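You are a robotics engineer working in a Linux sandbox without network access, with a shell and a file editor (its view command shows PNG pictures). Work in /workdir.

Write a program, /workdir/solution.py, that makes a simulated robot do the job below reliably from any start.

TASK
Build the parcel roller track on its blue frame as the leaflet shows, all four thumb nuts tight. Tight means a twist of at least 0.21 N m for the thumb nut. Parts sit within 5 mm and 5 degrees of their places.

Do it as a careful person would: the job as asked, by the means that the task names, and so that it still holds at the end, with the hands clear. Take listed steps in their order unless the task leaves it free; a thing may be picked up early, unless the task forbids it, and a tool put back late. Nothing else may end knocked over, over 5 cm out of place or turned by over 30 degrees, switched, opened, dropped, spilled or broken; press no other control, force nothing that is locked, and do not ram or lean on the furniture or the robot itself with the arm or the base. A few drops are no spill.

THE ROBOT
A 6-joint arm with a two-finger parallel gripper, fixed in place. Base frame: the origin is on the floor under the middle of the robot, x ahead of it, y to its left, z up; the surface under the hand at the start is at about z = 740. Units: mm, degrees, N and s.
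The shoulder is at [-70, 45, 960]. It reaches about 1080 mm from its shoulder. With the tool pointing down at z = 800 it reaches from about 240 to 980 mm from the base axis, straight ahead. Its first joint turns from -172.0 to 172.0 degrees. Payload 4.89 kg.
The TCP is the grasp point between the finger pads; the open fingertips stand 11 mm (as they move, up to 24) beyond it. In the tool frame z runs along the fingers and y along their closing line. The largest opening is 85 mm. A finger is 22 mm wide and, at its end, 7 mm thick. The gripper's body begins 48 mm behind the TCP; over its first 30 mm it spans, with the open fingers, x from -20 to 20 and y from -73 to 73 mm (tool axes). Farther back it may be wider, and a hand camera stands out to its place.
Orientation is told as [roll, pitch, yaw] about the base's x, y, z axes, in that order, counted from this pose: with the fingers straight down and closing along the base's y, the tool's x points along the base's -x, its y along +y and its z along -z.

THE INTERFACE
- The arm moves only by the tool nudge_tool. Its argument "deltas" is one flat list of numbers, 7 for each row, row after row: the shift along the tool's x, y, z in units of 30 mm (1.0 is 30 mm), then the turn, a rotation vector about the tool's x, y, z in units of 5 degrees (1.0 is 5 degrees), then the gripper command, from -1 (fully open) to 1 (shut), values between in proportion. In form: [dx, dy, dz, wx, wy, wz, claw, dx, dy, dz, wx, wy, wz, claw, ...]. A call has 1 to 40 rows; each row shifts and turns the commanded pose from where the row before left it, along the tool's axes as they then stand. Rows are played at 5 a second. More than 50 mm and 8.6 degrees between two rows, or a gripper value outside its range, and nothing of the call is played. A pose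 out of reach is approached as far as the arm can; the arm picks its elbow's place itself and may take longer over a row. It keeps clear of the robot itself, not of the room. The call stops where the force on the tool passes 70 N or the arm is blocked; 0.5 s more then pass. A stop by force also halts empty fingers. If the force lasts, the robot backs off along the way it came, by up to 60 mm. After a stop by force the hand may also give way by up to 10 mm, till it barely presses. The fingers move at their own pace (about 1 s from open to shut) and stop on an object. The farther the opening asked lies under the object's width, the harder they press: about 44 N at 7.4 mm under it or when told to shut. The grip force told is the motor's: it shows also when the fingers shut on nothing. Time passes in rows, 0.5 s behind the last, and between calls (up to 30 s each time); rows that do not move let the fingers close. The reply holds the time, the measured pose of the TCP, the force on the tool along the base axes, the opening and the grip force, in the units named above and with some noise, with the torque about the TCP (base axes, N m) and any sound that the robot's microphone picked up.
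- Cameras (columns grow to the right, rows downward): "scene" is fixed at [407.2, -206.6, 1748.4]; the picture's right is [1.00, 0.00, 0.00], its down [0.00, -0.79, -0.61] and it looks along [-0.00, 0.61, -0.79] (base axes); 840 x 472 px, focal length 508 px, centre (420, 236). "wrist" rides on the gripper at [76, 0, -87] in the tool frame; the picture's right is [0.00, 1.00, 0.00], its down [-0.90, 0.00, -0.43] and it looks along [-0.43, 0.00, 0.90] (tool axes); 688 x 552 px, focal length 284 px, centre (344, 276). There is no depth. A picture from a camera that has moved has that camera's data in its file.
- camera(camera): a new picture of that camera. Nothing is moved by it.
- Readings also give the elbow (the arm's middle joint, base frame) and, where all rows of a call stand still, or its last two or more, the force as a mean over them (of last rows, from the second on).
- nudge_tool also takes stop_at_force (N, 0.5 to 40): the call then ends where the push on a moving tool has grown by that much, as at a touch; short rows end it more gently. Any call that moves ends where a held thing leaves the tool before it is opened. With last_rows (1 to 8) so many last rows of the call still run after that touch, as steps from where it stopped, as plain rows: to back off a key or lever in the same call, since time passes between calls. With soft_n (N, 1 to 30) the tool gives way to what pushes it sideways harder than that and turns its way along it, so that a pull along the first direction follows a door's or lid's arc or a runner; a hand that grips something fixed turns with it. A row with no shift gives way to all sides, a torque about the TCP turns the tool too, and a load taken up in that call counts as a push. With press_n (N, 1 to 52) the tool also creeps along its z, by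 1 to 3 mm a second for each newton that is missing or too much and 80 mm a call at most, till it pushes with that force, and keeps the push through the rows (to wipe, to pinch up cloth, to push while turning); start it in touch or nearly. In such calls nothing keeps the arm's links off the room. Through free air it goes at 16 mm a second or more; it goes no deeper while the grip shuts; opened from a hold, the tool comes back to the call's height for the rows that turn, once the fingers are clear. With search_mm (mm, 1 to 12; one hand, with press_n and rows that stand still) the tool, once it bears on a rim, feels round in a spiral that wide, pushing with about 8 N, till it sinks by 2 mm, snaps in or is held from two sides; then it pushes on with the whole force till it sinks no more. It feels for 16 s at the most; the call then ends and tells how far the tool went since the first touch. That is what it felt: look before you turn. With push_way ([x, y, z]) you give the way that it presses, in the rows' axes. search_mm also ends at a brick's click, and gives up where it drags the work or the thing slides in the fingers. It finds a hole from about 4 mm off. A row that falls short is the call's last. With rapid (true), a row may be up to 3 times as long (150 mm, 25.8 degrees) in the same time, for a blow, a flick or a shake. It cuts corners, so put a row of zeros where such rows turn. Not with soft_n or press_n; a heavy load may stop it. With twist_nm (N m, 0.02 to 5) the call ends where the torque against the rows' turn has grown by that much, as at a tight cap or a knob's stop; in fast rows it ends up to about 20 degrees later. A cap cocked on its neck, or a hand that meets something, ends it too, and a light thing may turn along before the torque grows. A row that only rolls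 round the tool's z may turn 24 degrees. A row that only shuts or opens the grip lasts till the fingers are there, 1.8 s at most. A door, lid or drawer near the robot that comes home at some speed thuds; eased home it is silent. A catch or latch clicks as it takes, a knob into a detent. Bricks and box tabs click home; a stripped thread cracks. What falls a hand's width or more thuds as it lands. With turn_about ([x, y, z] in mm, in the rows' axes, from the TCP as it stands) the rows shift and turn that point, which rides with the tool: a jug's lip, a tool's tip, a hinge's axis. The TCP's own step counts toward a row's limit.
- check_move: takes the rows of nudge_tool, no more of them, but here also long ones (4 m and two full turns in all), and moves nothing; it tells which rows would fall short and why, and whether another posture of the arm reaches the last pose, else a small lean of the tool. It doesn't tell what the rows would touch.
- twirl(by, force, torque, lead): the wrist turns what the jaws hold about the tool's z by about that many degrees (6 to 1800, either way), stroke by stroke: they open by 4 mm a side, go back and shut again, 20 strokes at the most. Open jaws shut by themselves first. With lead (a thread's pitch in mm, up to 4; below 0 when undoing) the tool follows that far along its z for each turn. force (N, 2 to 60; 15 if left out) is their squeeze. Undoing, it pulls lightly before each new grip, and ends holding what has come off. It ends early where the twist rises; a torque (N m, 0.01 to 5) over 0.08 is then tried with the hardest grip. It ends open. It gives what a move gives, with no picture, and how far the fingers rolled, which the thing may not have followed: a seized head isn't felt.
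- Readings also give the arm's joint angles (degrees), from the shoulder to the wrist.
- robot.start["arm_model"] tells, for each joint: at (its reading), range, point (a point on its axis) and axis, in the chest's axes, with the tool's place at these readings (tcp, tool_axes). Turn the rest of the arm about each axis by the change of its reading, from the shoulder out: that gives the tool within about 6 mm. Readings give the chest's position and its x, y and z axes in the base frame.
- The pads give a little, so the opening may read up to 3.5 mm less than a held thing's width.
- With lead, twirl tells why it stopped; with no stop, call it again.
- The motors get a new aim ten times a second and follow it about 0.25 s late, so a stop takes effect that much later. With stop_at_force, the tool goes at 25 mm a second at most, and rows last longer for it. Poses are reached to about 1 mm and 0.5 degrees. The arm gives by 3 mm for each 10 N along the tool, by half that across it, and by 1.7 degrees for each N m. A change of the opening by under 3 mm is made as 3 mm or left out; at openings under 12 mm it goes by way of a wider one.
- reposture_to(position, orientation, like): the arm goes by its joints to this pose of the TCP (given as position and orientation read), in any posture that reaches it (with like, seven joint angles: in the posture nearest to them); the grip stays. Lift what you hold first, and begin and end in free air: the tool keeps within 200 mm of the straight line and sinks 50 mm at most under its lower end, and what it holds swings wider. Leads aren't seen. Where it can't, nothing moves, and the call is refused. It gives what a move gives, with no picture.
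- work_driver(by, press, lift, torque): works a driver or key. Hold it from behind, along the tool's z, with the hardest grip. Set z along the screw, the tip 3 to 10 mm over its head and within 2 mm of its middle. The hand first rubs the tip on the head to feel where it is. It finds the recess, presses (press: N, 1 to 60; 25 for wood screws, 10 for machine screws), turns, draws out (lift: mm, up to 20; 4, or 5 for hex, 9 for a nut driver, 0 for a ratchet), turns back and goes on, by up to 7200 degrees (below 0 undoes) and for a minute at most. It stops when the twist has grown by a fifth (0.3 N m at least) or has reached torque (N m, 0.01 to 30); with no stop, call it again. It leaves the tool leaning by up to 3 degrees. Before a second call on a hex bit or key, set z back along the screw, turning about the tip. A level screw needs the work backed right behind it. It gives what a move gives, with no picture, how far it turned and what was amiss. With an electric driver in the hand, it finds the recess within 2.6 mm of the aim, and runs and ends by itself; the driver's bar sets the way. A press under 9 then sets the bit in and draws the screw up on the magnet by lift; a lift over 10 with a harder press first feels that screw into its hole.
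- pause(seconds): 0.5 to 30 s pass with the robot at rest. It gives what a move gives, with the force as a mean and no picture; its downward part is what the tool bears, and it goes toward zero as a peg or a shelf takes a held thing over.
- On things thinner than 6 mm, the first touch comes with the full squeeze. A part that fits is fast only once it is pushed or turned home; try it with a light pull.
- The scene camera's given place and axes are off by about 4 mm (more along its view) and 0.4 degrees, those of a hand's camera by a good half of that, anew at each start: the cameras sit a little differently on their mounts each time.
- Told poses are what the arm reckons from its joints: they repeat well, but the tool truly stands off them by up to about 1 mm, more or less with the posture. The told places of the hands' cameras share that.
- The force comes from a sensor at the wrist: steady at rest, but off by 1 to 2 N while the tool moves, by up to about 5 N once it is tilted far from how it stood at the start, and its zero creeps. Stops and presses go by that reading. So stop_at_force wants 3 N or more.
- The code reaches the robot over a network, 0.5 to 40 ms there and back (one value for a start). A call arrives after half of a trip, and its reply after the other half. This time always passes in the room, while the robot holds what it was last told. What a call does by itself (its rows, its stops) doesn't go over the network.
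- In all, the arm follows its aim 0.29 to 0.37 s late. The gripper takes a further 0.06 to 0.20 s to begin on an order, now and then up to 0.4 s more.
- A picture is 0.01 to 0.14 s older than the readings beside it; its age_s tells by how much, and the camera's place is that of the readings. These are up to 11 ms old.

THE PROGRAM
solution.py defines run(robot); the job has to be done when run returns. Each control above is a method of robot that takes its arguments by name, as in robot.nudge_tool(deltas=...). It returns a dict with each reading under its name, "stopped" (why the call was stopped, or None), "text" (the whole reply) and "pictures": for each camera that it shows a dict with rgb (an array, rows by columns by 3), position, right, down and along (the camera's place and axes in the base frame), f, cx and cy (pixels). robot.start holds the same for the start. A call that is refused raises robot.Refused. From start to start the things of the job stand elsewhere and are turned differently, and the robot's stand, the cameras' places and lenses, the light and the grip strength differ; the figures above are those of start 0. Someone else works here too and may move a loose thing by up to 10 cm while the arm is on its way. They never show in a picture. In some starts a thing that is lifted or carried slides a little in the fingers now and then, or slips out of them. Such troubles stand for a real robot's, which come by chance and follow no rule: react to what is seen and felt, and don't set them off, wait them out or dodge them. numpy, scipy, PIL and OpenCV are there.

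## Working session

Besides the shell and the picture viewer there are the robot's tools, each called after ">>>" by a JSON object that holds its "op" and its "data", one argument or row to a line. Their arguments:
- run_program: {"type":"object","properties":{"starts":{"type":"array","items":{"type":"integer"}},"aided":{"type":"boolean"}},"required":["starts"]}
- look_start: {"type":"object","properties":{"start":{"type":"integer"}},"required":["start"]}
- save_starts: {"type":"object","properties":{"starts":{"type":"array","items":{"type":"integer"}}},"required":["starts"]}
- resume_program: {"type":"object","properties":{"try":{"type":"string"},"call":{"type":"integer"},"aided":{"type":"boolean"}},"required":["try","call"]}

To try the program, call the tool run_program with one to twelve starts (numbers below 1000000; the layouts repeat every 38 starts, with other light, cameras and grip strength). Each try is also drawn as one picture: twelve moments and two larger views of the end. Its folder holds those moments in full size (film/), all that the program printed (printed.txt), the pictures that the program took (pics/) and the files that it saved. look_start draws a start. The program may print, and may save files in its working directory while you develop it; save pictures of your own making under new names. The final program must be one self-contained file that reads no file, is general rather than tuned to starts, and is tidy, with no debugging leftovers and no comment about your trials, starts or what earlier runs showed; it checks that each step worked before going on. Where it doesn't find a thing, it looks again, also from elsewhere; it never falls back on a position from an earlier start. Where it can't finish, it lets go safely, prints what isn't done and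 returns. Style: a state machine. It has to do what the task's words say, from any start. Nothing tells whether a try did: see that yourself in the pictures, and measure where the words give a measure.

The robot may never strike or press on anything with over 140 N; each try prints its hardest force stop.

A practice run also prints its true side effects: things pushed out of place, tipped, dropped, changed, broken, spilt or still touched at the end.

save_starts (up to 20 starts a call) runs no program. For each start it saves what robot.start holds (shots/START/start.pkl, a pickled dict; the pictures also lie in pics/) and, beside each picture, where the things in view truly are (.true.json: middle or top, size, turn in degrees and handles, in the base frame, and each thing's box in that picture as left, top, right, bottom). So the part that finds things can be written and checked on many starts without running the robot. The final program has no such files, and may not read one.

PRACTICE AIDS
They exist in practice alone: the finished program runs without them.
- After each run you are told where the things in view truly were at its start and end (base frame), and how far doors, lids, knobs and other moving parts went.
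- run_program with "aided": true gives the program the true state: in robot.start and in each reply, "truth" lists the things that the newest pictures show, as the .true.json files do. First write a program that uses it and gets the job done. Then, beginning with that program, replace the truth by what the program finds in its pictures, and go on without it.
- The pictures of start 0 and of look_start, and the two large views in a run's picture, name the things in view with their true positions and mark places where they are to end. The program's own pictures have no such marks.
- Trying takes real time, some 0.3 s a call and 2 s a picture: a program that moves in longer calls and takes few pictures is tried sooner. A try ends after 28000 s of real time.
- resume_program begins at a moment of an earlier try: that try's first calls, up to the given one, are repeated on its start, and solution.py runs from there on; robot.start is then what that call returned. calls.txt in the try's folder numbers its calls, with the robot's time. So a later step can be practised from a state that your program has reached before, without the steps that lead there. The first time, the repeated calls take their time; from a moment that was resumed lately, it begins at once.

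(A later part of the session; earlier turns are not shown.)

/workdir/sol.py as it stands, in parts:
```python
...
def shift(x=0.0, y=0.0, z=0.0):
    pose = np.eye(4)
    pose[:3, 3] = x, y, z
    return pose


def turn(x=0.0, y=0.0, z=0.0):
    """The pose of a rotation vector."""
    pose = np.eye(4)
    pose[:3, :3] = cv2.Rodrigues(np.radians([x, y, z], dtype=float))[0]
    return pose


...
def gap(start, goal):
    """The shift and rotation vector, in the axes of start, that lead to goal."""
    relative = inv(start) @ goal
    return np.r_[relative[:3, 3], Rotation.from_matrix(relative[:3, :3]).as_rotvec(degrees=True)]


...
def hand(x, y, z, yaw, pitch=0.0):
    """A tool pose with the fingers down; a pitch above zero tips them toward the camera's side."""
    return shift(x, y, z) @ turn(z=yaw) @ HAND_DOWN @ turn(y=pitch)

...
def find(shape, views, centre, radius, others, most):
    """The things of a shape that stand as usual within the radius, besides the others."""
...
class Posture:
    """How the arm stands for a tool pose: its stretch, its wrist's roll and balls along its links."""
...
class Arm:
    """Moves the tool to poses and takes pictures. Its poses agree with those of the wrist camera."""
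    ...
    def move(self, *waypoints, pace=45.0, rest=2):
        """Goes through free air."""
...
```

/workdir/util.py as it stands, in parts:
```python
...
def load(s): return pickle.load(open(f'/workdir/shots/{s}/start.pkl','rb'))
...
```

```bash
cd /workdir; cat src/e_search.py; cat mk.sh mkdev.py dev_tail.py drop_extra.py dev_extra.py; cat solution.py | head -60
```

```text
# ------------------------------------------------------------------------------------ search
# Pictures are laid flat on a level over the bench. A template scores each place and heading from
# mean(colour, length, width, x, y), the share of a colour in a rectangle of the shape's own axes.

CELL = 3.0
AGREEMENT = attrgetter("agreement")


def frame_template(mean):
    sides = [mean("blue", 350, 20, 0, y) - mean("blue", 350, 15, 0, 1.5 * y) for y in (-88, 88)]
    ends = [mean("blue", 20, 170, x) - mean("blue", 15, 170, 1.25 * x) for x in (-175, 175)]
    return (2 * sum(sides) + sum(ends)) / 6


def roller_template(colour):
    def template(mean):
        caps = np.min([mean("black", 15, 21, x) - 0.5 * mean("black", 15, 69, x) for x in (-73, 73)], axis=0)
        tube = np.min([mean(colour, 39, 15, x) - 2 * mean("black", 39, 9, x) for x in (-39, 0, 39)], axis=0)
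        if colour == "grey":
            shading = [mean("lit", 39, 9, x) - mean("lit", 39, 33, x) for x in (-39, 0, 39)]
            tube = tube * ramp(np.min(shading, axis=0), -0.02, 0.15)
        return np.sqrt(np.maximum(caps, 0)) * tube
    return template


def bar_template(mean):
    body = np.min([mean("yellow", 78, 15, x) for x in (-120, -40, 40, 120)], axis=0)
    ends = mean("yellow", 15, 15, -168) + mean("yellow", 15, 15, 168)
    sides = mean("yellow", 300, 9, 0, -18) + mean("yellow", 300, 9, 0, 18)
    return body - 0.3 * ends - 0.2 * sides


def nut_template(mean):
    return mean("red", 27, 27) - mean("red", 63, 63)


def stop_template(mean):
    return np.sqrt(abs(mean("green", 99, 9) * mean("green", 9, 9))) - 0.5 * mean("green", 135, 33)


def plate_template(mean):
    return 2 * mean("green", 99, 81) - 1.5 * mean("green", 129, 111)


def cradle_template(mean):
    rails = [mean("brown", 321, 15, 0, y) - mean("brown", 321, 15, 0, 1.3 * y) for y in (-88, 88)]
    ends = [mean("brown", 15, 190, x) - mean("brown", 15, 190, 1.16 * x) for x in (-153, 153)]
    return (sum(rails) + sum(ends)) / 4


def leaflet_template(mean):
    """The page's bright lower edge, with drawings behind it."""
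    def edge(length, x):
        return ramp(mean("lit", length, 9, x, 9) - mean("lit", length, 9, x, -3), 0, 0.5)

    page = np.mean([edge(69, x) for x in range(-175, 176, 70)], axis=0) * mean("grey", 420, 21, 0, 12)
    drawings = np.min([mean("ink", 135, 99, x, 90) for x in (-135, 0, 135)], axis=0)
    return (page - 0.2 * edge(27, -228) - 0.2 * edge(27, 228)) * ramp(drawings, 0, 0.06)


@dataclass
class Search:
    """How a shape is looked for: the level and headings to try, and how it may rest."""
    template: object
    level: float
    headings: range
    least: float
    height: float
    spread: tuple
    each_view: bool = False
    stances: tuple = ()


SEARCHES = {
    FRAME: Search(frame_template, 25, range(0, 180, 3), 0.3, 0, (20, 20, 0.5, 0.05, 0.05, 3)),
    BRAKE: Search(roller_template("orange"), 24, range(0, 180, 4), 0.15, 18, (8, 8, 5, 0, 2, 4), True),
    STEEL: Search(roller_template("grey"), 24, range(0, 180, 4), 0.15, 18, (8, 8, 5, 0, 2, 4), True),
    BAR: Search(bar_template, 12, range(0, 180, 3), 0.25, 10, (10, 10, 0.3, 0.1, 0.05, 3), True),
    NUT: Search(nut_template, 12, range(1), 0.25, 9, (8, 8, 0.3, 0.1, 0.1, 20), True),
    STOP: Search(stop_template, 70, range(0, 180, 4), 0.2, 50.5, (10, 10, 0.1, 1, 0.1, 5)),
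    CRADLE: Search(cradle_template, 15, range(0, 180, 3), 0.3, 0, (10, 10, 0.1, 0, 0, 3)),
    LEAFLET: Search(leaflet_template, 2, range(0, 360, 2), 0.3, 0, (18, 8, 0.1, 0, 0, 3)),
}
FALLEN = {
    **{shape: replace(SEARCHES[shape], spread=(10, 10, 10, 0, 8, 6),
                      stances=[turn(y=pitch) for pitch in (0, -14, 14)]) for shape in ROLLERS},
    BAR: replace(SEARCHES[BAR], spread=(10, 10, 10, 10, 5, 5),
                 stances=[turn(y=pitch) @ turn(x=roll) for pitch in (0, -8, 8) for roll in (0, 90)]),
    NUT: replace(SEARCHES[NUT], spread=(8, 8, 8, 15, 15, 15),
                 stances=[turn(), turn(x=180), *(turn(z=yaw) @ turn(y=90) for yaw in range(0, 360, 45))]),
    STOP: Search(plate_template, 8, range(0, 180, 6), 0.2, 4, (10,) * 6,
                 stances=[turn(*tilt) @ turn(x=90) for tilt in [(0, 0), *circle(30, 4)]]),
}


def overhead(views, colour, centre, cells, level):
    """A colour as seen from above on a level, the steepest views counting most."""
    ticks = CELL * np.arange(-cells, cells + 1)
    points = np.dstack(np.broadcast_arrays(centre[0] + ticks, centre[1] + ticks[:, None], BENCH_Z + level))
    total = weights = 0
    for view in views:
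        pixels, sight = view.project(points), view.pose[:3, 3] - points
        weight = sample(view.clear, pixels) * (sight[..., 2] / norm(sight, axis=2)) ** 2
        total = total + weight * sample(cv2.GaussianBlur(view.map(colour), (0, 0), 1), pixels)
        weights = weights + weight
    return np.float32(total / np.maximum(weights, 0.15))


def peaks(shape, search, views, centre, radius, lift):
    """Where the template answers within the radius, as rows of (score, x, y, lift, heading)."""
    cells = int((radius + norm(shape.half[:2]) + 30) / CELL)
    layer = lru_cache(None)(lambda colour: overhead(views, colour, centre, cells, search.level + lift))
    size, rows = (2 * cells + 1,) * 2, []
    for angle in search.headings:
        spin = cv2.getRotationMatrix2D((cells, cells), angle, 1)
        turned = lru_cache(None)(lambda colour: cv2.warpAffine(layer(colour), spin, size))

        def mean(colour, length, width, x=0, y=0):
            window = int(length / CELL) | 1, int(width / CELL) | 1
            return np.roll(cv2.blur(turned(colour), window), (-round(y / CELL), -round(x / CELL)), (0, 1))

        score = search.template(mean)
        for i, j in np.argwhere((score > search.least) & (score == cv2.dilate(score, np.ones((9, 9))))):
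            offset = apply(turn(z=angle), ((j - cells) * CELL, (i - cells) * CELL, 0))[:2]
            if norm(offset) < radius:
                rows.append((score[i, j], *(centre[:2] + offset), lift, angle))
    return rows


def guesses(shape, views, centre, radius, fallen=False):
    """Rough poses of the shape within the radius, with their scores, the likeliest first."""
    search, rows = (FALLEN if fallen else SEARCHES)[shape], []
    for lift in (0, 22, 45, 68) if fallen else (0,):
        if search.each_view and len(views) > 1:
            rows += [row for view in views for row in peaks(shape, search, [view], view.pose[:2, 3], 380, lift)
                     if norm(row[1:3] - centre[:2]) < radius]
        else:
            rows += peaks(shape, search, views, centre, radius, lift)
    kept = []
    for score, x, y, lift, angle in sorted(rows, reverse=True):
        pose = shift(x, y, BENCH_Z + search.height + lift) @ turn(z=angle)
        if not any(overlap(shape, pose, other) for _, other in kept):
            kept.append((score, pose))
    return kept


def on_bench(pose):
    return shift(*pose[:2, 3], BENCH_Z) @ turn(z=heading(pose))


def levelled(pose):
    return shift(z=pose[2, 3] - BENCH_Z) @ on_bench(pose)


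def overlap(shape, pose, other):
    """Whether two poses of a shape are too alike to be two things."""
    offset = apply(inv(on_bench(other)), pose[:3, 3])
    parallel = shape is NUT or abs(wrap(heading(pose) - heading(other), 180)) < 20
    return parallel and (abs(offset[:2]) < np.maximum(shape.half[:2] * (0.3, 1), 14)).all()


def same_sight(view, guess, thing):
    """Whether a guess is only the thing itself, taken to lie on another level."""
    sight = guess[:3, 3] - view.pose[:3, 3]
    return overlap(thing.shape, shift(*sight * (thing.place[2] - guess[2, 3]) / sight[2]) @ guess, thing.pose)


def laid(shape, pose):
    """The nearest pose in which a shape rests on the bench."""
    if shape in ROLLERS:
        pose = levelled(pose)
    elif shape is NUT and abs(pose[2, 2]) < 0.7:
        pose = max((pose @ turn(z=yaw) for yaw in range(0, 360, 45)), key=lambda option: option[2, 0])
    up = pose[2, :3]
    off = np.cross(np.sign(up) * (abs(up) == abs(up).max()), up)
    pose = pose @ turn(*unit(off) * np.degrees(np.arcsin(norm(off))))
    return shift(z=BENCH_Z - apply(pose, shape.hull.corners)[:, 2].min()) @ pose


def rests(shape, pose):
    error = gap(pose, laid(shape, pose))
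    return norm(error[:3]) < 1.5 and norm(error[3:]) < 2


def sliding(shape, pose, play):
    """The spread of a part that can only slide and swivel on what it lies on."""
    upright = pose[2, :3] ** 2
    return np.r_[play * (1 - upright) + 0.05, (20 if shape is NUT else play / 2) * upright + 0.02]


def best_views(shape, pose, views):
    """The few views that show a shape in this pose most fully and from nearest."""
    def worth(view):
        shown = sample(view.clear, view.project(apply(pose, shape.solids[0].wire))).mean()
        return shown / norm(view.pose[:3, 3] - pose[:3, 3]) ** 2

    return sorted(views, key=worth)[-4:]


def confirm(thing, views, others, spread):
    """Fits a thing that should be just where it is thought to be."""
    return fit(thing.shape, thing.pose, best_views(thing.shape, thing.pose, views), spread, (4, 2, 2), others)


def settle(shape, guess, views, others, spread, persist=True):
    """Fits a shape from a rough guess; if it persists, it tries again beside a middling fit."""
    def attempt(start):
        rough = fit(shape, start, views, spread, (10, 6, 4), others)
        return fit(shape, rough.pose, views, spread, (3, 2), others)

    views = best_views(shape, guess, views)
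    others = [thing for thing in others if norm(thing.place - guess[:3, 3]) < 450]
    best = max(attempt(guess), fit(shape, guess, views, spread, (4, 3, 2), others), key=AGREEMENT)
    for axis, sign in itertools.product((1, 5, 0), (1, -1)):
        if persist and 0.3 < best.agreement < 0.75:
            best = max(best, attempt(best.pose @ step(sign * spread[axis] * np.eye(6)[axis])), key=AGREEMENT)
    return best


def convincing(shape, result):
    return result.agreement > (0.65 if shape is BAR else 0.55) and result.marks > (30 if shape is NUT else 60)


def occupied(shape, pose, things):
    """Whether one of the parts among the things takes up that room."""
    core = apply(pose, np.outer((-0.6, 0, 0.6), shape.half * (1, 0, 0)))
    return any(thing.distance(core) < 0 for thing in things if thing.shape in PARTS)


def accept(shape, results, others):
    """The things that the convincing fits stand for, the best first."""
    found = []
    for result in sorted(results, key=lambda result: -result.agreement - 0.06 * rests(shape, result.pose)):
        pose = result.pose
        if convincing(shape, result) and not occupied(shape, pose, found + others):
            if rests(shape, pose):
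                pose = laid(shape, pose)
            elif norm(gap(levelled(pose), pose)) < 1.8:
                pose = levelled(pose)
            found.append(Thing(shape, pose))
    return found


def find(shape, views, centre, radius, others, most):
    """The things of a shape that stand as usual within the radius, besides the others."""
    results = []
    for _, guess in guesses(shape, views, centre, radius)[:most + 4 + sum(t.shape is shape for t in others)]:
        if not any(thing.shape is shape and overlap(shape, guess, thing.pose) for thing in others):
            stand = [Thing(STOP_STAND, on_bench(guess))] if shape is STOP else []
            results.append(settle(shape, guess, views, others + stand, SEARCHES[shape].spread))
    return accept(shape, results, others)[:most]


def find_fallen(shape, views, others, most):
    """The things of a shape that lie anyhow, besides the others: spotted in one view, fitted to all."""
    search, spotted, results = FALLEN[shape], [], []
    for view in views:
        new = [guess for _, guess in guesses(shape, [view], view.pose[:3, 3], 330, fallen=True)
               if not any(thing.shape is shape and same_sight(view, guess, thing) for thing in others)]
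        spotted += [settle(shape, guess @ stance, [view], others, search.spread, persist=False)
                    for guess in new[:most + 1] for stance in search.stances]
    for thing in accept(shape, spotted, others)[:most + 3]:
        for start in thing.pose, *(levelled(thing.pose) @ stance for stance in search.stances):
            results.append(settle(shape, start, views, others, search.spread, persist=False))
            flat = laid(shape, results[-1].pose)
            if abs(flat[2, 3] - results[-1].pose[2, 3]) < 8:
                results.append(settle(shape, flat, views, others, sliding(shape, flat, 8), persist=False))
    return [replace(thing, fallen=True) for thing in accept(shape, results, others)[:most]]

cd /workdir; cat src/[a-z]_*.py > sol.py
# usage: mkdev.py [run_dir call_number [state]]  -> solution.py with logging (and a restored state for resume_program)
import sys,glob,pickle,re,os
os.system('sh /workdir/mk.sh')
src=open('/workdir/sol.py').read(); res=None
states=sorted(set(re.findall(r'return self\.(\w+)\b(?!\()(?![.\[])',src)+re.findall(r'else self\.(\w+)\n',src)+['find_frame','recover','finish']))
job=src[src.index('class Job'):]
states=[s for s in states if f'def {s}(self):' in job]
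if len(sys.argv)>2:
    L=pickle.load(open(glob.glob(f'/workdir/runs/{sys.argv[1]}*/states.pkl')[0],'rb'))
    n,name,s=[e for e in L if e[0]==int(sys.argv[2])][-1]
    res=(n,sys.argv[3] if len(sys.argv)>3 else name,pickle.dumps(s))
extra=open('/workdir/dev_extra.py').read() if os.path.exists('/workdir/dev_extra.py') else ''
open('/workdir/solution.py','w').write(src+'\n'+extra+f'\n_STATES={states!r}\n_RESUME={res!r}\n'+open('/workdir/dev_tail.py').read())
print(states,res and res[:2])


# ---- development logging
import pickle, time, traceback
np.set_printoptions(suppress=True, precision=2, linewidth=200)
_LOG = []
class _Robot:
    def __init__(s, r): s.r = r; s.start = r.start; s.Refused = r.Refused; s.n = 0; s.t = 0; s.truth = None; s.pics = 0
    def __getattr__(s, name):
        def call(**k):
            rep = getattr(s.r, name)(**k); s.n += 1
            s.t = rep.get('time_s', s.t)
            if rep.get('truth'): s.truth = rep['truth']
            opts = {a: b for a, b in k.items() if a != 'deltas'}
            if name == 'camera': s.pics += 1
            elif opts or rep.get('stopped') or name != 'nudge_tool':
                extra = [l for l in rep['text'].split('\n') if l.split(':')[0] not in ('time_s', 'position', 'orientation', 'ft_force', 'wrist_torque', 'grip_width', 'gripper_force', 'joint angles', 'elbow', 'chest position', 'chest axes', "joints allow a turn about the tool's z of")]
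                print(f'      #{s.n} {name} {opts} rows={len(k.get("deltas", ())) // 7} z={rep["position"][2]} F={rep["ft_force"]} T={rep["wrist_torque"]} w={rep["grip_width"]}', ' | '.join(extra).replace('the force on the tool changed by as much as was asked; the commanded pose now lies on the row\'s line, as far along as the tool got', 'touch')[:500])
            return rep
        return call
def _wrap(name):
    f = getattr(Job, name)
    def g(self):
        r = self.robot
        print(f'[{r.t:.0f}s #{r.n} pic{r.pics} cpu{time.process_time():.0f}] {name}', self.part.shape.name if self.part else '', apply(inv(self.bench.frame), self.part.place).round() if self.part and self.bench else '')
        _LOG.append((r.n, name, _snapshot(self)))
        return f(self)
    g.__name__ = name; setattr(Job, name, g)
_SH = {s.name: s for s in (FRAME, BOLTS, WALLS, BRAKE, STEEL, BAR, NUT, STOP, STOP_STAND, CRADLE, LEAFLET)}
def _snapshot(j):
    b, a = j.bench, j.arm
    if not b: return None
    T = lambda ts: [(t.shape.name, t.pose.copy()) for t in ts]
    return dict(frame=b.frame, props=T(b.props), loose=T(b.loose), fitted=[b.seats.index(s) for s in b.fitted], fallen=[s.name for s in b.fallen], flags=[t.fallen for t in b.loose], doubt=j.in_doubt,
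                part=b.loose.index(j.part) if j.part in b.loose else None, seat=b.seats.index(j.seat) if j.seat else None, in_hand=None if j.in_hand is None else j.in_hand.copy(),
                grasp=None if j.grasp is None else dict(vars(j.grasp)), arm=dict(bias=a.bias.copy(), white=a.white, mount=a.mount, claw=a.claw, aim=a.aim.copy()))
def _restore(j, s):
    b = j.bench = Bench(s['frame']); T = lambda ts: [Thing(_SH[n], p) for n, p in ts]
    b.props, b.loose, b.fitted = T(s['props']), T(s['loose']), [b.seats[i] for i in s['fitted']]
    b.fallen = {_SH[n] for n in s.get('fallen', ())}; j.in_doubt = s.get('doubt', False)
    for t, f in zip(b.loose, s.get('flags', ())): t.fallen = f
    j.part = None if s['part'] is None else b.loose[s['part']]; j.seat = None if s['seat'] is None else b.seats[s['seat']]
    j.in_hand = s['in_hand']; j.grasp = s['grasp'] and Grasp(**{'spin': np.eye(4), **s['grasp']}); vars(j.arm).update(s['arm'])
for _n in _STATES: _wrap(_n)
_mih = Job.measure_in_hand
def _m(self):
    before = self.in_hand.copy(); v = _mih(self)
    if v is None:
        print(f'      pic{self.robot.pics} in hand NOT SEEN'); return v
    f = fit(self.part.shape, self.part.pose, [v], (1e-3,) * 6, (2,))
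    print(f'      pic{self.robot.pics} in hand', v is not None, gap(before, self.in_hand), f'agree {f.agreement:.2f}/{f.marks} w={self.arm.opening} F={self.arm.reading["ft_force"]}')
    return v
Job.measure_in_hand = _m
_fol = Bench.follow
def _f(self, part, view):
    before = part.pose.copy(); ok = _fol(self, part, view)
    f = fit(part.shape, part.pose, [view], (1e-3,) * 6, (2,), self.things(part))
    print('      follow', part.shape.name, ok, gap(before, part.pose), f'agree {f.agreement:.2f}/{f.marks}')
    return ok
Bench.follow = _f
_feel = Arm.feel
def _fe(self, goal, force, pace=5.0):
    e = gap(self.aim, self.pose); r = _feel(self, goal, force, pace)
    print(f'      feel touch={r} left={self.pose[2, 3] - goal[2, 3]:.1f} before', e, 'after', gap(goal, self.pose)); return r
Arm.feel = _fe
def _spy(f):
    def g(*a, **k):
        r = f(*a, **k); who = __import__('sys')._getframe(1).f_code.co_name
        if who == 'in_seat' and r.agreement > .25 or who == 'review' and r.agreement < .7: print('     ', who, a[0].name if isinstance(a[0], Shape) else a[0].shape.name, gap(a[1] if isinstance(a[0], Shape) else a[0].pose, r.pose), f'agree {r.agreement:.2f} {r.share:.2f}/{r.marks}')
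        return r
    return g
settle, confirm = _spy(settle), _spy(confirm)
MOST_MISHAPS = globals().get('_MISHAPS', 7)
_ff = find_fallen
def find_fallen(shape, views, others, most):
    got = _ff(shape, views, others, most); F = inv(others[0].pose)
    for t in got: print('      fallen', shape.name, (F @ t.pose)[:3, 3].round(), round(heading(F @ t.pose)), 'up', t.pose[2, :3], 'agree %.2f' % confirm(t, views, others, (.01,) * 6).agreement)
    return got
def run(robot):
    import contextlib, io
    out = io.StringIO()
    with contextlib.redirect_stdout(out): _run(robot)
    text = out.getvalue(); open('log.txt', 'w').write(text); lines = text.split('\n')
    print('\n'.join([l[:110].replace('the arm stopped on its way: ', '') for l in lines if l and l[0] not in ' [' and 'DROP' not in l][-_TAIL:]))
_TAIL = 12
def _run(robot):
    r = _Robot(robot); t = time.time()
    try:
        if _RESUME:
            r.start = dict(r.start); r.start['pictures'] = robot.camera(camera='wrist')['pictures']
            j = Job(r); _restore(j, pickle.loads(_RESUME[2])); r.n = _RESUME[0] + 1
            j.find_frame = getattr(j, _RESUME[1])
        else:
            j = Job(r)
        j.run()
    except Exception:
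        traceback.print_exc(file=__import__('sys').stdout)
    pickle.dump(_LOG, open('states.pkl', 'wb'))
    print('\n' * 0 + f'END sim {r.t:.0f}s real {time.time() - t:.0f}s cpu {time.process_time():.0f} calls {r.n} pics {r.pics}')
# ---- test harness: drops held parts at random; skips the long tightening
_MISHAPS = 99
_DROP = dict(p={'brake roller': .5, 'steel roller': .4, 'guide bar': .7, 'thumb nut': .7, 'end stop': 0}, most=globals().get('_MOST', 1))
_play, _run0 = Arm.play, Job.run
def _jr(self):
    self.arm.job = self; self.rng = np.random.default_rng(int(abs(self.arm.pose[:3, 3]).sum() * 10 + self.arm.white.sum() * 100) + globals().get('_SEED', 0)); self.countdown = None; self.dropped = 0; self.stuck = 0
    _run0(self)
Job.run = _jr
_lift = Job.lift
def lift(self):
    nxt = _lift(self)
    self.countdown = int(self.rng.integers(2, 14)) if self.dropped < _DROP['most'] and self.rng.random() < _DROP['p'][self.part.shape.name] else None
    return nxt
Job.lift = lift
def _pl(self, poses, **o):
    j = getattr(self, 'job', None)
    if j and j.in_hand is not None and j.countdown is not None and not o:
        if j.countdown < len(poses):
            k, j.countdown = j.countdown, None; j.dropped += 1
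            chunk, deltas = poses[:min(k + 3, 40)], []
            opened = float(1 - 2 * (width(j.part.shape) + 30) / 85)
            for i, (a, b) in enumerate(zip([self.aim, *chunk], chunk)): deltas += [*gap(a, b) / (30, 30, 30, 5, 5, 5), self.claw if i < k else opened]
            deltas += [0] * 6 + [opened] + [0] * 6 + [opened]
            self.reading = self.robot.nudge_tool(deltas=[float(v) for v in deltas[:280]]); self.aim = self.pose; self.claw = opened
            return 'DROP: the held thing left the tool'
        j.countdown -= len(poses)
    return _play(self, poses, **o)
Arm.play = _pl
_si, _ck, _rc = Job.set_in, Job.check, Job.recover
def set_in(self): self.countdown = None; return _si(self)
def check(self):
    self.dropped = self.stuck = 0
    if self.part.shape is NUT and not globals().get('_TIGHTEN'):
        self.back_off(); self.bench.loose.remove(self.part); self.bench.fitted.append(self.seat); return self.choose
    return _ck(self)
def recover(self):
    self.countdown = None; self.stuck += 1
    return self.finish if self.stuck > 3 else _rc(self)
Job.set_in, Job.check, Job.recover = set_in, check, recover
if not globals().get('_TIGHTEN'):
    def tighten(self): self.arm.grip(41); return self.check
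    Job.tighten = tighten
_MOST = 0
# ---- test harness: drops held parts at random; skips the long tightening
_MISHAPS = 99
_DROP = dict(p={'brake roller': .5, 'steel roller': .4, 'guide bar': .7, 'thumb nut': .7, 'end stop': 0}, most=globals().get('_MOST', 1))
_play, _run0 = Arm.play, Job.run
def _jr(self):
    self.arm.job = self; self.rng = np.random.default_rng(int(abs(self.arm.pose[:3, 3]).sum() * 10 + self.arm.white.sum() * 100) + globals().get('_SEED', 0)); self.countdown = None; self.dropped = 0; self.stuck = 0
    _run0(self)
Job.run = _jr
_lift = Job.lift
def lift(self):
    nxt = _lift(self)
    self.countdown = int(self.rng.integers(2, 14)) if self.dropped < _DROP['most'] and self.rng.random() < _DROP['p'][self.part.shape.name] else None
    return nxt
Job.lift = lift
def _pl(self, poses, **o):
    j = getattr(self, 'job', None)
    if j and j.in_hand is not None and j.countdown is not None and not o:
        if j.countdown < len(poses):
            k, j.countdown = j.countdown, None; j.dropped += 1
            chunk, deltas = poses[:min(k + 3, 40)], []
            opened = float(1 - 2 * (width(j.part.shape) + 30) / 85)
            for i, (a, b) in enumerate(zip([self.aim, *chunk], chunk)): deltas += [*gap(a, b) / (30, 30, 30, 5, 5, 5), self.claw if i < k else opened]
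            deltas += [0] * 6 + [opened] + [0] * 6 + [opened]
            self.reading = self.robot.nudge_tool(deltas=[float(v) for v in deltas[:280]]); self.aim = self.pose; self.claw = opened
            return 'DROP: the held thing left the tool'
        j.countdown -= len(poses)
    return _play(self, poses, **o)
Arm.play = _pl
_si, _ck, _rc = Job.set_in, Job.check, Job.recover
def set_in(self): self.countdown = None; return _si(self)
def check(self):
    self.dropped = self.stuck = 0
    if self.part.shape is NUT and not globals().get('_TIGHTEN'):
        self.back_off(); self.bench.loose.remove(self.part); self.bench.fitted.append(self.seat); return self.choose
    return _ck(self)
def recover(self):
    self.countdown = None; self.stuck += 1
    return self.finish if self.stuck > 3 else _rc(self)
Job.set_in, Job.check, Job.recover = set_in, check, recover
if not globals().get('_TIGHTEN'):
    def tighten(self): self.arm.grip(41); return self.check
    Job.tighten = tighten
# toss every nut from a tilted hand first
_ch = Job.choose
def choose(self):
    b, a = self.bench, self.arm
    if not hasattr(self, 'tossed'):
        self.tossed = True
        for k, self.part in enumerate([p for p in b.loose if p.shape is NUT]):
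            self.seat = self.grasp = None
            st = self.approach()
            st(); self.lift()
            spot = [(300, -120), (380, -40), (300, 60), (400, 160)][k]
            tool = b.frame @ hand(*spot, 75, 90, [60, -62, 70, -50][k])
            if k == 2: tool = tool @ turn(z=0)
            self.travel(shift(z=80) @ b.frame @ hand(*spot, 75, 90)); a.move(shift(z=60) @ tool, shift(z=[0, -10, 20, 30][k]) @ tool); self.let_go(20); a.move(shift(z=100) @ tool, shift(z=100) @ b.frame @ hand(*spot, 75, 90))
        b.fallen.add(NUT); return self.survey
    return self.finish if len(b.fitted) >= 13 else _ch(self)
Job.choose = choose
"""Builds the parcel roller track that the leaflet shows.

The program is a state machine (see Job). It finds the bolted frame, calibrates the wrist camera
on it and maps the bench. Then it fetches the parts in the leaflet's order, measures how each sits
in the fingers, sets it in by feel and checks it. Units are mm, degrees, N and s; poses are 4 x 4
matrices in the base frame unless a name or a comment says otherwise.
"""
import itertools
from dataclasses import dataclass, replace
from functools import cached_property, lru_cache
from operator import attrgetter

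import cv2
import numpy as np
from numpy.linalg import inv, norm
from scipy.spatial import ConvexHull
from scipy.spatial.transform import Rotation

# ------------------------------------------------------------------------------------ geometry


def shift(x=0.0, y=0.0, z=0.0):
    pose = np.eye(4)
    pose[:3, 3] = x, y, z
    return pose


def turn(x=0.0, y=0.0, z=0.0):
    """The pose of a rotation vector."""
    pose = np.eye(4)
    pose[:3, :3] = cv2.Rodrigues(np.radians([x, y, z], dtype=float))[0]
    return pose


def step(delta):
    return shift(*delta[:3]) @ turn(*delta[3:6])


def gap(start, goal):
    """The shift and rotation vector, in the axes of start, that lead to goal."""
    relative = inv(start) @ goal
    return np.r_[relative[:3, 3], Rotation.from_matrix(relative[:3, :3]).as_rotvec(degrees=True)]


def apply(pose, points):
    return np.asarray(points, float) @ pose[:3, :3].T + pose[:3, 3]


def unit(vectors):
    return vectors / np.maximum(norm(vectors, axis=-1, keepdims=True), 1e-9)


def heading(pose):
    return np.degrees(np.arctan2(pose[1, 0], pose[0, 0]))


def wrap(angle, period=360.0):
    return (angle + period / 2) % period - period / 2
```

```bash
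cd /workdir; ls runs | tail -20; ls runs/022*/ ; grep -n -i "reach\|short" runs/022*/log.txt | head -10 | cut -c1-700; ls runs/023* runs/024* 2>/dev/null; tail -30 solution.py
```

```text
017_start138
017_start140
017_start141
017_start147
018_start10
018_start13
018_start14
018_start15
018_start6
018_start9
019_start10
019_start13
019_start6
019_start9
020_start10
021_start147
022_start8
023_start8
024_start10
024_start8
calls.txt
film
film.png
log.txt
pics
printed.txt
solution.py
states.pkl
17:      #230 nudge_tool {'stop_at_force': 8} rows=15 z=839.9 F=[-0.3, -0.5, -0.7] T=[0.08, -0.04, 0.01] w=38.7 out of reach, approached as far as the arm can: row 1 (row 1: the arm would meet the robot's body; short by 4.0 mm and 0.0 degrees)
35:      #269 nudge_tool {'stop_at_force': 4} rows=7 z=868.1 F=[0.8, 0.2, -1.6] T=[-0.07, 0.08, -0.02] w=26.7 out of reach, approached as far as the arm can: row 2 (row 2: the arm would meet the robot's body; short by 4.0 mm and 0.0 degrees)
95:      #346 nudge_tool {'stop_at_force': 8} rows=15 z=837.9 F=[0.0, -0.2, -0.6] T=[0.03, 0.01, 0.01] w=40.8 out of reach, approached as far as the arm can: row 1 (row 1: the arm would meet the robot's body; short by 4.0 mm and 0.0 degrees) | stops so far: 1, the hardest at 74 N
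105:      #378 nudge_tool {'stop_at_force': 8} rows=15 z=839.8 F=[-0.2, -0.4, 0.1] T=[0.06, -0.03, 0.01] w=39.3 out of reach, approached as far as the arm can: row 1 (row 1: the arm would meet the robot's body; short by 5.0 mm and 0.0 degrees) | stops so far: 1, the hardest at 74 N
115:      #410 nudge_tool {'stop_at_force': 8} rows=15 z=842.2 F=[0.0, -0.7, -0.1] T=[0.11, 0.0, 0.0] w=39.3 out of reach, approached as far as the arm can: row 1 (row 1: the arm would meet the robot's body; short by 5.0 mm and 0.0 degrees) | stops so far: 1, the hardest at 74 N
125:      #442 nudge_tool {'stop_at_force': 8} rows=15 z=838.5 F=[0.0, -0.4, -0.7] T=[0.06, -0.01, 0.0] w=39.3 out of reach, approached as far as the arm can: row 1 (row 1: the arm would meet the robot's body; short by 5.0 mm and 0.0 degrees) | stops so far: 1, the hardest at 74 N
runs/023_start8:
calls.txt
film
film.png
pics
printed.txt
solution.py

runs/024_start10:
calls.txt
film
film.png
pics
printed.txt
solution.py

runs/024_start8:
calls.txt
film
film.png
pics
printed.txt
solution.py


def run(robot):
    Job(robot).run()

def run(robot):
    arm = Arm(robot)
    def check(poses):
        deltas = []
        for a, b in zip([arm.aim, *poses], poses):
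            deltas += [*gap(a, b) / (30, 30, 30, 5, 5, 5), -1]
        return robot.check_move(deltas=[float(v) for v in deltas])
    b0 = np.degrees(np.arctan2(*arm.aim[1::-1, 3]))
    for sign in (-1, 1):
      for z, pitch in (765, 0), (850, 0), (970, 0), (765, 30):
        row = []
        for radius in (380, 480, 600, 720, 840):
            lo, hi = 60, 175
            for _ in range(8):
                bearing = sign * (lo + hi) / 2
                tool = turn(z=bearing) @ hand(radius, 0, z, 0, pitch)
                mid = [turn(z=b0 * (1 - f) + sign * 55 * f) @ hand(560, 0, 1000, 0) for f in (0, .33, .66, 1)]
                mid += [turn(z=sign * 55 * (1 - f) + bearing * f) @ hand(radius, 0, z, 0, pitch) for f in (0, .25, .5, .75)]
                t = check([*mid, tool])['text']
                if 'body' in t or 'row' in t.split('(')[0]: hi = abs(bearing)
                else: lo = abs(bearing)
            p = Posture(turn(z=sign * lo) @ hand(radius, 0, z, 0, pitch))
            row.append(f'{sign * lo:.0f}/{p.swing:.1f}/{p.span:.0f}')
        print(z, pitch, *row)
    print(t)
```

```bash
cd /workdir; cat ed.py rs.py t22.py data.py t11.py t9.py | cut -c1-220; python3 -c "
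import pickle
s=pickle.load(open('shots/0/start.pkl','rb'))
print(s.keys()); print(s['arm_model'])"
```

```text
def sub(p,*pairs):
    p='/workdir/'+p; s=open(p).read()
    for a,b in pairs:
        assert s.count(a)==1,(p,a,s.count(a))
        s=s.replace(a,b)
    open(p,'w').write(s)
# replay helpers: the views of the k-th survey of a run
from t22 import *
import time
def survey_views(run,k):
    L=open(glob.glob(f'/workdir/runs/{run}*/log.txt')[0]).read().split('\n'); S=states(run)
    heads=[l for l in L if l.startswith('[')]; pic=lambda l:int(re.search(r'pic(\d+)',l).group(1))
    idx=[i for i,e in enumerate(S) if e[1]=='survey'][k]
    a,b=pic(heads[idx]),pic(heads[idx+1])
    VV=[runpic(run,p,85) for p in range(a+1,b+1)]
    return bench_of(S[idx][2]),bench_of(S[idx+1][2]),[v for v,_ in VV],[r for _,r in VV]
def rel(b,p):
    q=inv(b.frame)@p; return f'{q[:3,3].round()} h{heading(q):.0f} up{q[2,:3].round(2)}'
from data import *
from sol import *
import re
SH={s.name:s for s in (FRAME,BOLTS,WALLS,BRAKE,STEEL,BAR,NUT,STOP,STOP_STAND,CRADLE,LEAFLET)}
def bench_of(s):
    b=Bench(s['frame']); T=lambda ts:[Thing(SH[n],p) for n,p in ts]
    b.props,b.loose,b.fitted=T(s['props']),T(s['loose']),[b.seats[i] for i in s['fitted']]; return b
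def events(run,name):
    L=open(glob.glob(f'/workdir/runs/{run}*/log.txt')[0]).read().split('\n'); S=states(run); out=[]
    heads=[i for i,l in enumerate(L) if l.startswith('[')]
    for (n,nm,s),i,j in zip(S,heads,heads[1:]+[len(L)]):
        if nm==name: out.append((int(re.search(r'pic(\d+)',L[i]).group(1)),s,L[i:j]))
    return out
if __name__=='__main__':
  ims=[]
  for run,shape in [('016_start76',STEEL),('016_start76',BAR),('016_start79',STEEL),('016_start88',STEEL),('016_start103',BAR),('016_start109',BAR)]:
    for pic,s,lines in events(run,'check'):
        b=bench_of(s); seat=b.seats[s['seat']]
        if any(l.startswith('check') for l in lines) and seat.shape is shape:
            v,rgb=runpic(run,pic+1,width(shape)+6); o=b.things(b.loose[s['part']])
            f=fit(shape,seat.pose,[v],(1.5,.5,.5,0,.2,.2),(4,2,2),o); print(run,pic,lines[1],f.agreement,f.marks,gap(seat.pose,f.pose).round(2))
            ims.append(overlay(v,rgb,shape,f.pose,zoom=2,margin=40,hidden=o)); break
  sheet('s.png',pad(ims,300,900),6)
from util import *
import os
def runs(): return sorted(glob.glob('/workdir/runs/007_*'))
def shots(r): return pickle.load(open(r+'/shots.pkl','rb'))
def layout(r): return int(r.split('start')[-1])%38
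import sol
from sol import shift,turn
def tpose(t):
    n=t['name']; c=t['centre']; y=t['yaw']
    if n=='steel roller': return sol.STEEL,shift(*c)@turn(z=y+90)
    if n=='brake roller': return sol.BRAKE,shift(*c)@turn(z=y+90)
    if n=='guide bar': return sol.BAR,shift(*c)@turn(z=y)
    if n=='thumb nut': return sol.NUT,shift(*c)@turn(z=y+22.5)
    if n=='end stop': return sol.STOP,shift(*c)@turn(z=y+90)
    if n=='slotted block': return sol.STOP_STAND,shift(*c[:2],740)@turn(z=y+90)
    if n=='roller cradle': return sol.CRADLE,shift(*c[:2],740)@turn(z=y)
    if n=='leaflet': return sol.LEAFLET,shift(*c[:2],740)@turn(z=y)@shift(y=-96.5)
    return None,None
def views(r):
    S=shots(r); w,F,M=pickle.load(open('/workdir/cal.pkl','rb'))[r]
    return S[2:13],[sol.View(s['pic'],w,M,85.3) for s in S[2:13]],F
def overlay(v,rgb,sh,pose,reach=2,zoom=3,margin=25,hidden=()):
    rows=sol.match(v,sh,pose,reach,hidden); px=v.project(sol.apply(pose,rows[:,:3]))
    if not len(px): return np.zeros((10,10,3),np.uint8)
    x0,y0=np.maximum(px.min(0)-margin,0).astype(int); x1,y1=(px.max(0)+margin).astype(int)
    im=cv2.resize(rgb[y0:y1,x0:x1],None,fx=zoom,fy=zoom,interpolation=cv2.INTER_CUBIC)
    for p,r in zip(px,rows):
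        a=(p-(x0,y0)+.5)*zoom-.5; ok=r[7] and abs((p-r[5:7])@r[3:5])<1
        cv2.circle(im,tuple(np.int32(a*8)),9,(0,255,0) if ok else (255,0,0) if not r[7] else (255,255,0),-1,cv2.LINE_AA,3)
    return im
def pad(ims,w,h):
    out=[]
    for i in ims:
        f=min(1,w/i.shape[1],h/i.shape[0])
        if f<1: i=cv2.resize(i,None,fx=f*.999,fy=f*.999,interpolation=cv2.INTER_AREA)
        o=np.zeros((h,w,3),np.uint8); o[:i.shape[0],:i.shape[1]]=i; out.append(o)
    return out
def states(run): return pickle.load(open(glob.glob(f'/workdir/runs/{run}*/states.pkl')[0],'rb'))
def runpic(run,k,opening):
    fs=sorted(glob.glob(f'/workdir/runs/{run}*/pics/*.png'),key=lambda f:int(f.split('/')[-1].split('_')[0])); fs=[f for f in fs if '/000_' not in f]
    p=loadpic(fs[k-1]); a=states(run)[-1][2]['arm']
    return sol.View(p,a['white'],a['mount'],opening),p['rgb']
from t6 import *
rough=pickle.load(open('rough.pkl','rb'))
def tilted(sh,p,t,others):
    if sh in ROLLERS and t['tilt']:
        c=[p@turn(y=s*t['tilt']) for s in(1,-1)]
        return max(c,key=lambda q:min(o.distance(Thing(sh,q).skin) for o in others))
    return p
def world(L):
    _,x,y,yaw=rough[L]; F=shift(x,y,740)@turn(z=yaw)
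    T=truth(L); fixed=[Thing(FRAME,F),Thing(BOLTS,F),Thing(WALLS,F)]+[Thing(*tpose(t)) for t in T if tpose(t)[0] and tpose(t)[0] not in PARTS]
    loose=[Thing(tpose(t)[0],tilted(*tpose(t),t,fixed)) for t in T if tpose(t)[0] in PARTS]
    return F,fixed,loose
if __name__=='__main__':
  for L in range(38):
    F,fixed,loose=world(L); out=[]; t=time.time()
    for p in loose:
        g,c=choose_grasp(p,fixed+[o for o in loose if o is not p],F@hand(0,0,200,90))
        if g is None or c>6 or not g.fit_for_seat:
            o=[o for o in fixed+loose if o is not p]
            out.append((p.shape.name,apply(inv(F),p.place)[:2].round(),round(c,1),None if g is None else (g.fit_for_seat,g.tool[0,3].round(),np.degrees(np.arcsin(g.tool[:2,2])).round(),round(grasp_room(g.on(p),g.opening,
    s=load(L); print(L,len(loose),'%.1fs'%(time.time()-t),apply(inv(F),s['position']).round())
    for o in out: print('     ',*o)
from t6 import *
for r in runs():
    S,V,F=views(r); TT=truths(S); things=[Thing(FRAME,F),Thing(BOLTS,F)]; t=time.time(); print(r[-2:])
    for sh,n in [(LEAFLET,1),(CRADLE,1),(STOP,1),(BAR,2),(BRAKE,2),(STEEL,5),(NUT,4)]:
        T=[p for o,p in TT if o is sh]; t=time.time()
        got=find(sh,V,*((apply(F,(0,230,0)),200) if sh is LEAFLET else (apply(F,(0,70,0)),680)),things,n)
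        out=[]
        for g in got:
            d=min((gap(q,g.pose) for q in T),key=lambda d:norm(d[:2])); f=fit(sh,g.pose,V,(1e-3,)*6,(2,),things)
            out.append('%.2f(%.0f,%.0f,%.0f,%.0f)'%(f.agreement,d[0],d[1],d[2],wrap(d[5],180 if sh is not NUT else 45)))
        things+=got
        print('   ',sh.name[:5],'%.1fs'%(time.time()-t),*out,'MISSING' if len(got)<n else '')
dict_keys(['stopped', 'text', 'time_s', 'position', 'orientation', 'ft_force', 'wrist_torque', 'grip_width', 'gripper_force', 'joint angles', 'elbow', 'chest position', 'chest axes', 'pictures', 'arm_model'])
{'at': [70.79, -1.91, 0.0, 107.68, 105.79, 90.0, 70.84], 'range': [[-170.0, 170.0], [-95.0, 112.0], [0.0, 0.0], [2.0, 164.0], [-66.0, 273.0], [-170.0, 170.0], [-175.0, 175.0]], 'point': [[60.0, 0.0, 0.0], [-70.3, 45.4, 0.0], [-70.3, 45.4, 0.0], [48.7, -11.1, 424.8], [172.8, 345.1, 318.2], [52.9, 386.9, 318.2], [85.8, 481.4, 218.3]], 'axis': [[0.0, 0.0, 1.0], [-0.9443, 0.329, 0.0], [0.0, 0.0, 0.0], [-0.9443, 0.329, 0.0], [0.9443, -0.329, 0.0], [-0.329, -0.9443, -0.0004], [0.0001, 0.0004, -1.0]], 'slides': [False, False, False, False, False, False, False], 'tcp': [85.8, 481.4, 76.2], 'tool_axes': [[-1.0, 0.0008, -0.0001], [0.0008, 1.0, 0.0004], [0.0001, 0.0004, -1.0]]}
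```

```bash
cd /workdir; rm -f dev_extra.py; sh mk.sh; cp sol.py solution.py; cat >> solution.py <<'EOF'

def run(robot):
    import re
    arm = Arm(robot)
    def check(poses):
        deltas = []
        for a, b in zip([arm.aim, *poses], poses):
            deltas += [*gap(a, b) / (30, 30, 30, 5, 5, 5), -1]
        return robot.check_move(deltas=[float(v) for v in deltas])
    b0 = np.degrees(np.arctan2(*arm.aim[1::-1, 3]))
    shown = 0
    for sign in (-1, 1):
      arm.move(shift(z=20) @ arm.aim)
      b0 = np.degrees(np.arctan2(*arm.aim[1::-1, 3]))
      for b in np.linspace(b0, sign * 55, 8):
          arm.move(turn(z=b) @ hand(600, 0, 1050, 0), rest=0)
      arm.move(arm.aim)
      for z, pitch in (765, 0), (850, 0), (970, 0), (765, 30), (765, -30):
        row = []
        for radius in (400, 480, 560, 640, 720, 840):
            bearings = np.arange(55, 55 + 2 * 38, 2) * sign
            poses = [turn(z=b) @ hand(radius, 0, z, 0, pitch) for b in bearings]
            r = check(poses)
            t = r['text']
            m = re.search(r'row (\d+)', t)
            if shown < 2 and m: print(r.keys(), t[:600]); shown += 1
            if m:
                k = int(m.group(1)) - 1; p = Posture(poses[k])
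                why = 'body' if 'body' in t.split(';')[0] else t[t.find('(') + 1:][:25]
                row.append(f'{bearings[k]}/{p.swing:.0f}/{p.span:.0f}/{why}')
            else: row.append('free')
        print(z, pitch, *row)
EOF
```

```text
(no output)
```

>>> {"op": "run_program", "data": {
  "starts": [8]
}}

```text
start 8: the program crashed; ended at 21 s after 47 calls; force stops 1, the hardest at 113 N; side effects: none; picture: runs/025_start8/film.png
truly, at the start (base frame, mm): steel roller middle [802.0, -379.0, 754.0], turned 121.0 degrees; steel roller middle [462.0, -91.0, 754.0], turned 138.0 degrees; steel roller middle [622.0, -198.0, 763.0], turned -45.0 degrees; brake roller middle [690.0, -266.0, 763.0], turned -45.0 degrees; steel roller middle [472.0, -379.0, 759.0], turned 110.0 degrees; steel roller middle [656.0, -232.0, 763.0], turned -45.0 degrees; brake roller middle [521.0, -97.0, 763.0], turned -45.0 degrees; guide bar middle [247.0, -591.0, 750.0], turned 127.0 degrees; guide bar middle [187.0, -633.0, 750.0], turned -45.0 degrees; end stop middle [167.0, -725.0, 790.0], turned -107.0 degrees; thumb nut middle [-17.0, -628.0, 749.0], turned 124.0 degrees; thumb nut middle [231.0, -817.0, 749.0], turned -169.0 degrees; thumb nut middle [53.0, -654.0, 749.0], turned 162.0 degrees; thumb nut middle [19.0, -539.0, 749.0], turned 98.0 degrees; leaflet middle [600.0, -677.0, 873.0], turned -124.0 degrees
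truly, at the end (base frame, mm): steel roller middle [802.0, -379.0, 754.0], turned 121.0 degrees; steel roller middle [462.0, -91.0, 754.0], turned 138.0 degrees; steel roller middle [622.0, -198.0, 763.0], turned -45.0 degrees; brake roller middle [690.0, -266.0, 763.0], turned -45.0 degrees; steel roller middle [472.0, -379.0, 759.0], turned 110.0 degrees; steel roller middle [656.0, -232.0, 763.0], turned -45.0 degrees; brake roller middle [521.0, -97.0, 763.0], turned -45.0 degrees; guide bar middle [247.0, -591.0, 750.0], turned 127.0 degrees; guide bar middle [187.0, -633.0, 750.0], turned -45.0 degrees; end stop middle [167.0, -725.0, 790.0], turned -107.0 degrees; thumb nut middle [-17.0, -628.0, 749.0], turned 124.0 degrees; thumb nut middle [231.0, -817.0, 749.0], turned -169.0 degrees; thumb nut middle [53.0, -654.0, 749.0], turned 162.0 degrees; thumb nut middle [19.0, -539.0, 749.0], turned 98.0 degrees
dict_keys(['stopped', 'text', 'would fall short', 'pictures']) would fall short: row 14, 15, 16, 17, 18, 19, 20, 21, 22, 23, 24, 25, 26, 27, 28, 29, 30, 31, 32, 33, 34, 35, 36, 37, 38 (row 14: the arm would meet the robot's body; short by 8.0 mm and 1.0 degrees; no clear posture reaches the last pose from here)
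dict_keys(['stopped', 'text', 'would fall short', 'pictures']) would fall short: row 17, 18, 19, 20, 21, 22, 23, 24, 25, 26, 27, 28, 29, 30, 31, 32, 33, 34, 35, 36, 37, 38 (row 17: the arm would meet the robot's body; short by 17.0 mm and 2.0 degrees; no clear posture reaches the last pose from here; it does with the tool turned by [-19.0, -23.0, 0.0] degrees about the base axes)
765 0 -81/-109/276/body -87/-110/365/body -93/-113/453/body -99/-116/540/body -113/-128/635/body free
850 0 -79/-108/300/body -93/-116/391/body -89/-109/465/body -95/-112/550/body -103/-118/637/body free
970 0 -79/-108/369/body -93/-116/446/body -95/-115/518/body -93/-110/589/body -99/-114/669/body free
765 30 -89/-110/422/body -95/-113/510/body -105/-121/602/body free free -55/-66/834/row 1: joint 3 at its end
765 -30 -55/-99/120/body -75/-107/234/body -87/-113/332/body -97/-118/426/body -107/-125/518/body free
Traceback (most recent call last):
  File "solution.py", line 1623, in run
    arm.move(turn(z=b) @ hand(600, 0, 1050, 0), rest=0)
    ~~~~~~~~^^^^^^^^^^^^^^^^^^^^^^^^^^^^^^^^^^^^^^^^^^^
  File "solution.py", line 1079, in move
    raise Mishap(f"the arm stopped on its way: {stopped}")
<run_path>.Mishap: the arm stopped on its way: stopped in row 4: the force on the tool passed its limit at 113 N (the readings are from after the stop); the commanded pose is now the measured one
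```

View /workdir/runs/025_start8/film.png

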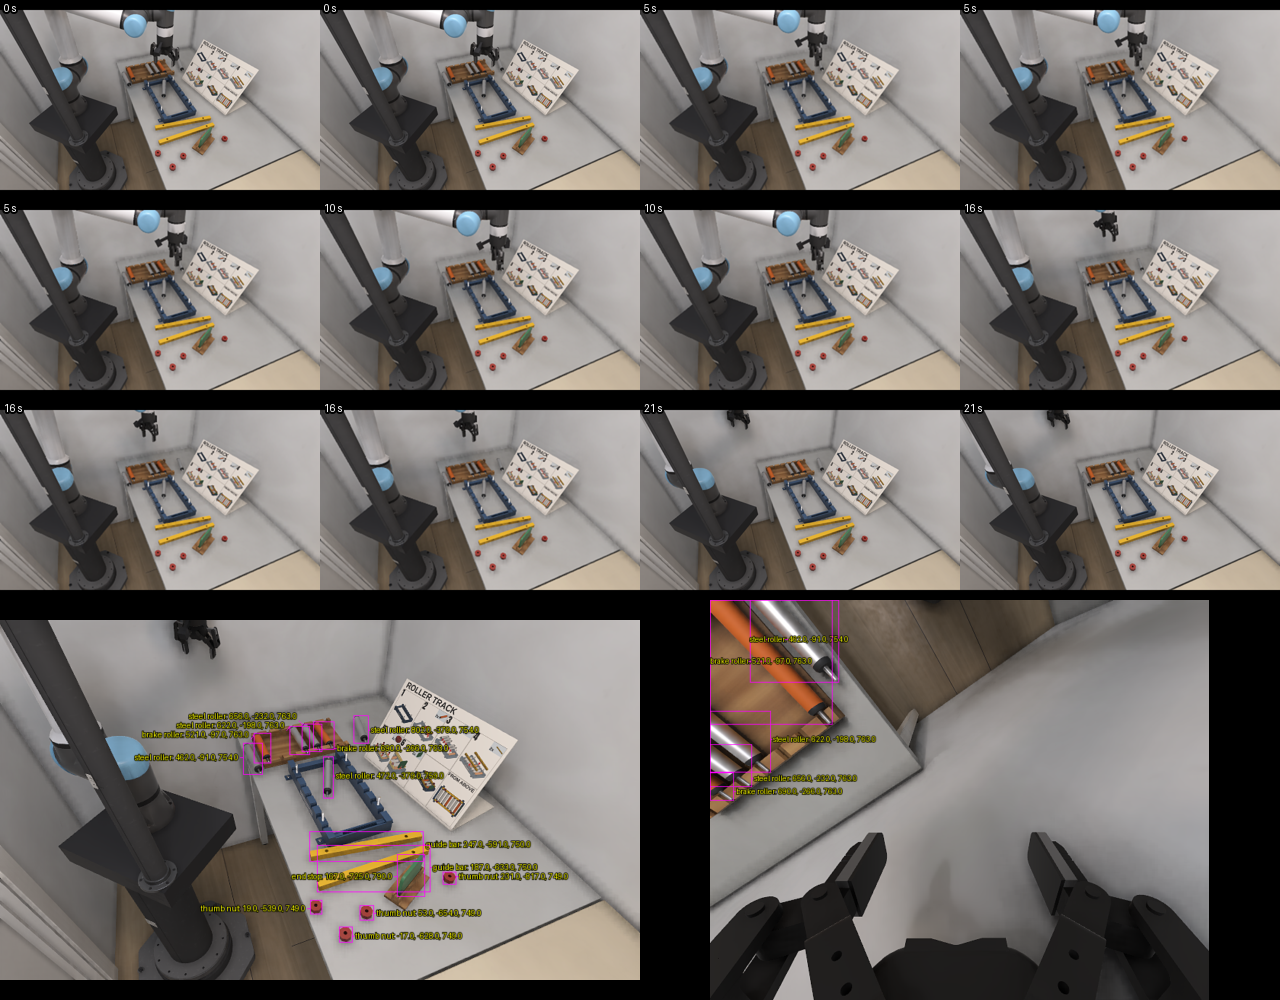

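```bash
cd /workdir; tail -5 runs/025_start8/calls.txt | cut -c1-400; ls runs/025_start8/film
```

```text
43 15.0 s nudge_tool
44 16.4 s nudge_tool
45 17.9 s nudge_tool
46 19.3 s nudge_tool
47 20.8 s nudge_tool
00_0s.png
01_0s.png
02_5s.png
03_5s.png
04_5s.png
05_10s.png
06_10s.png
07_16s.png
08_16s.png
09_16s.png
10_21s.png
11_21s.png
```

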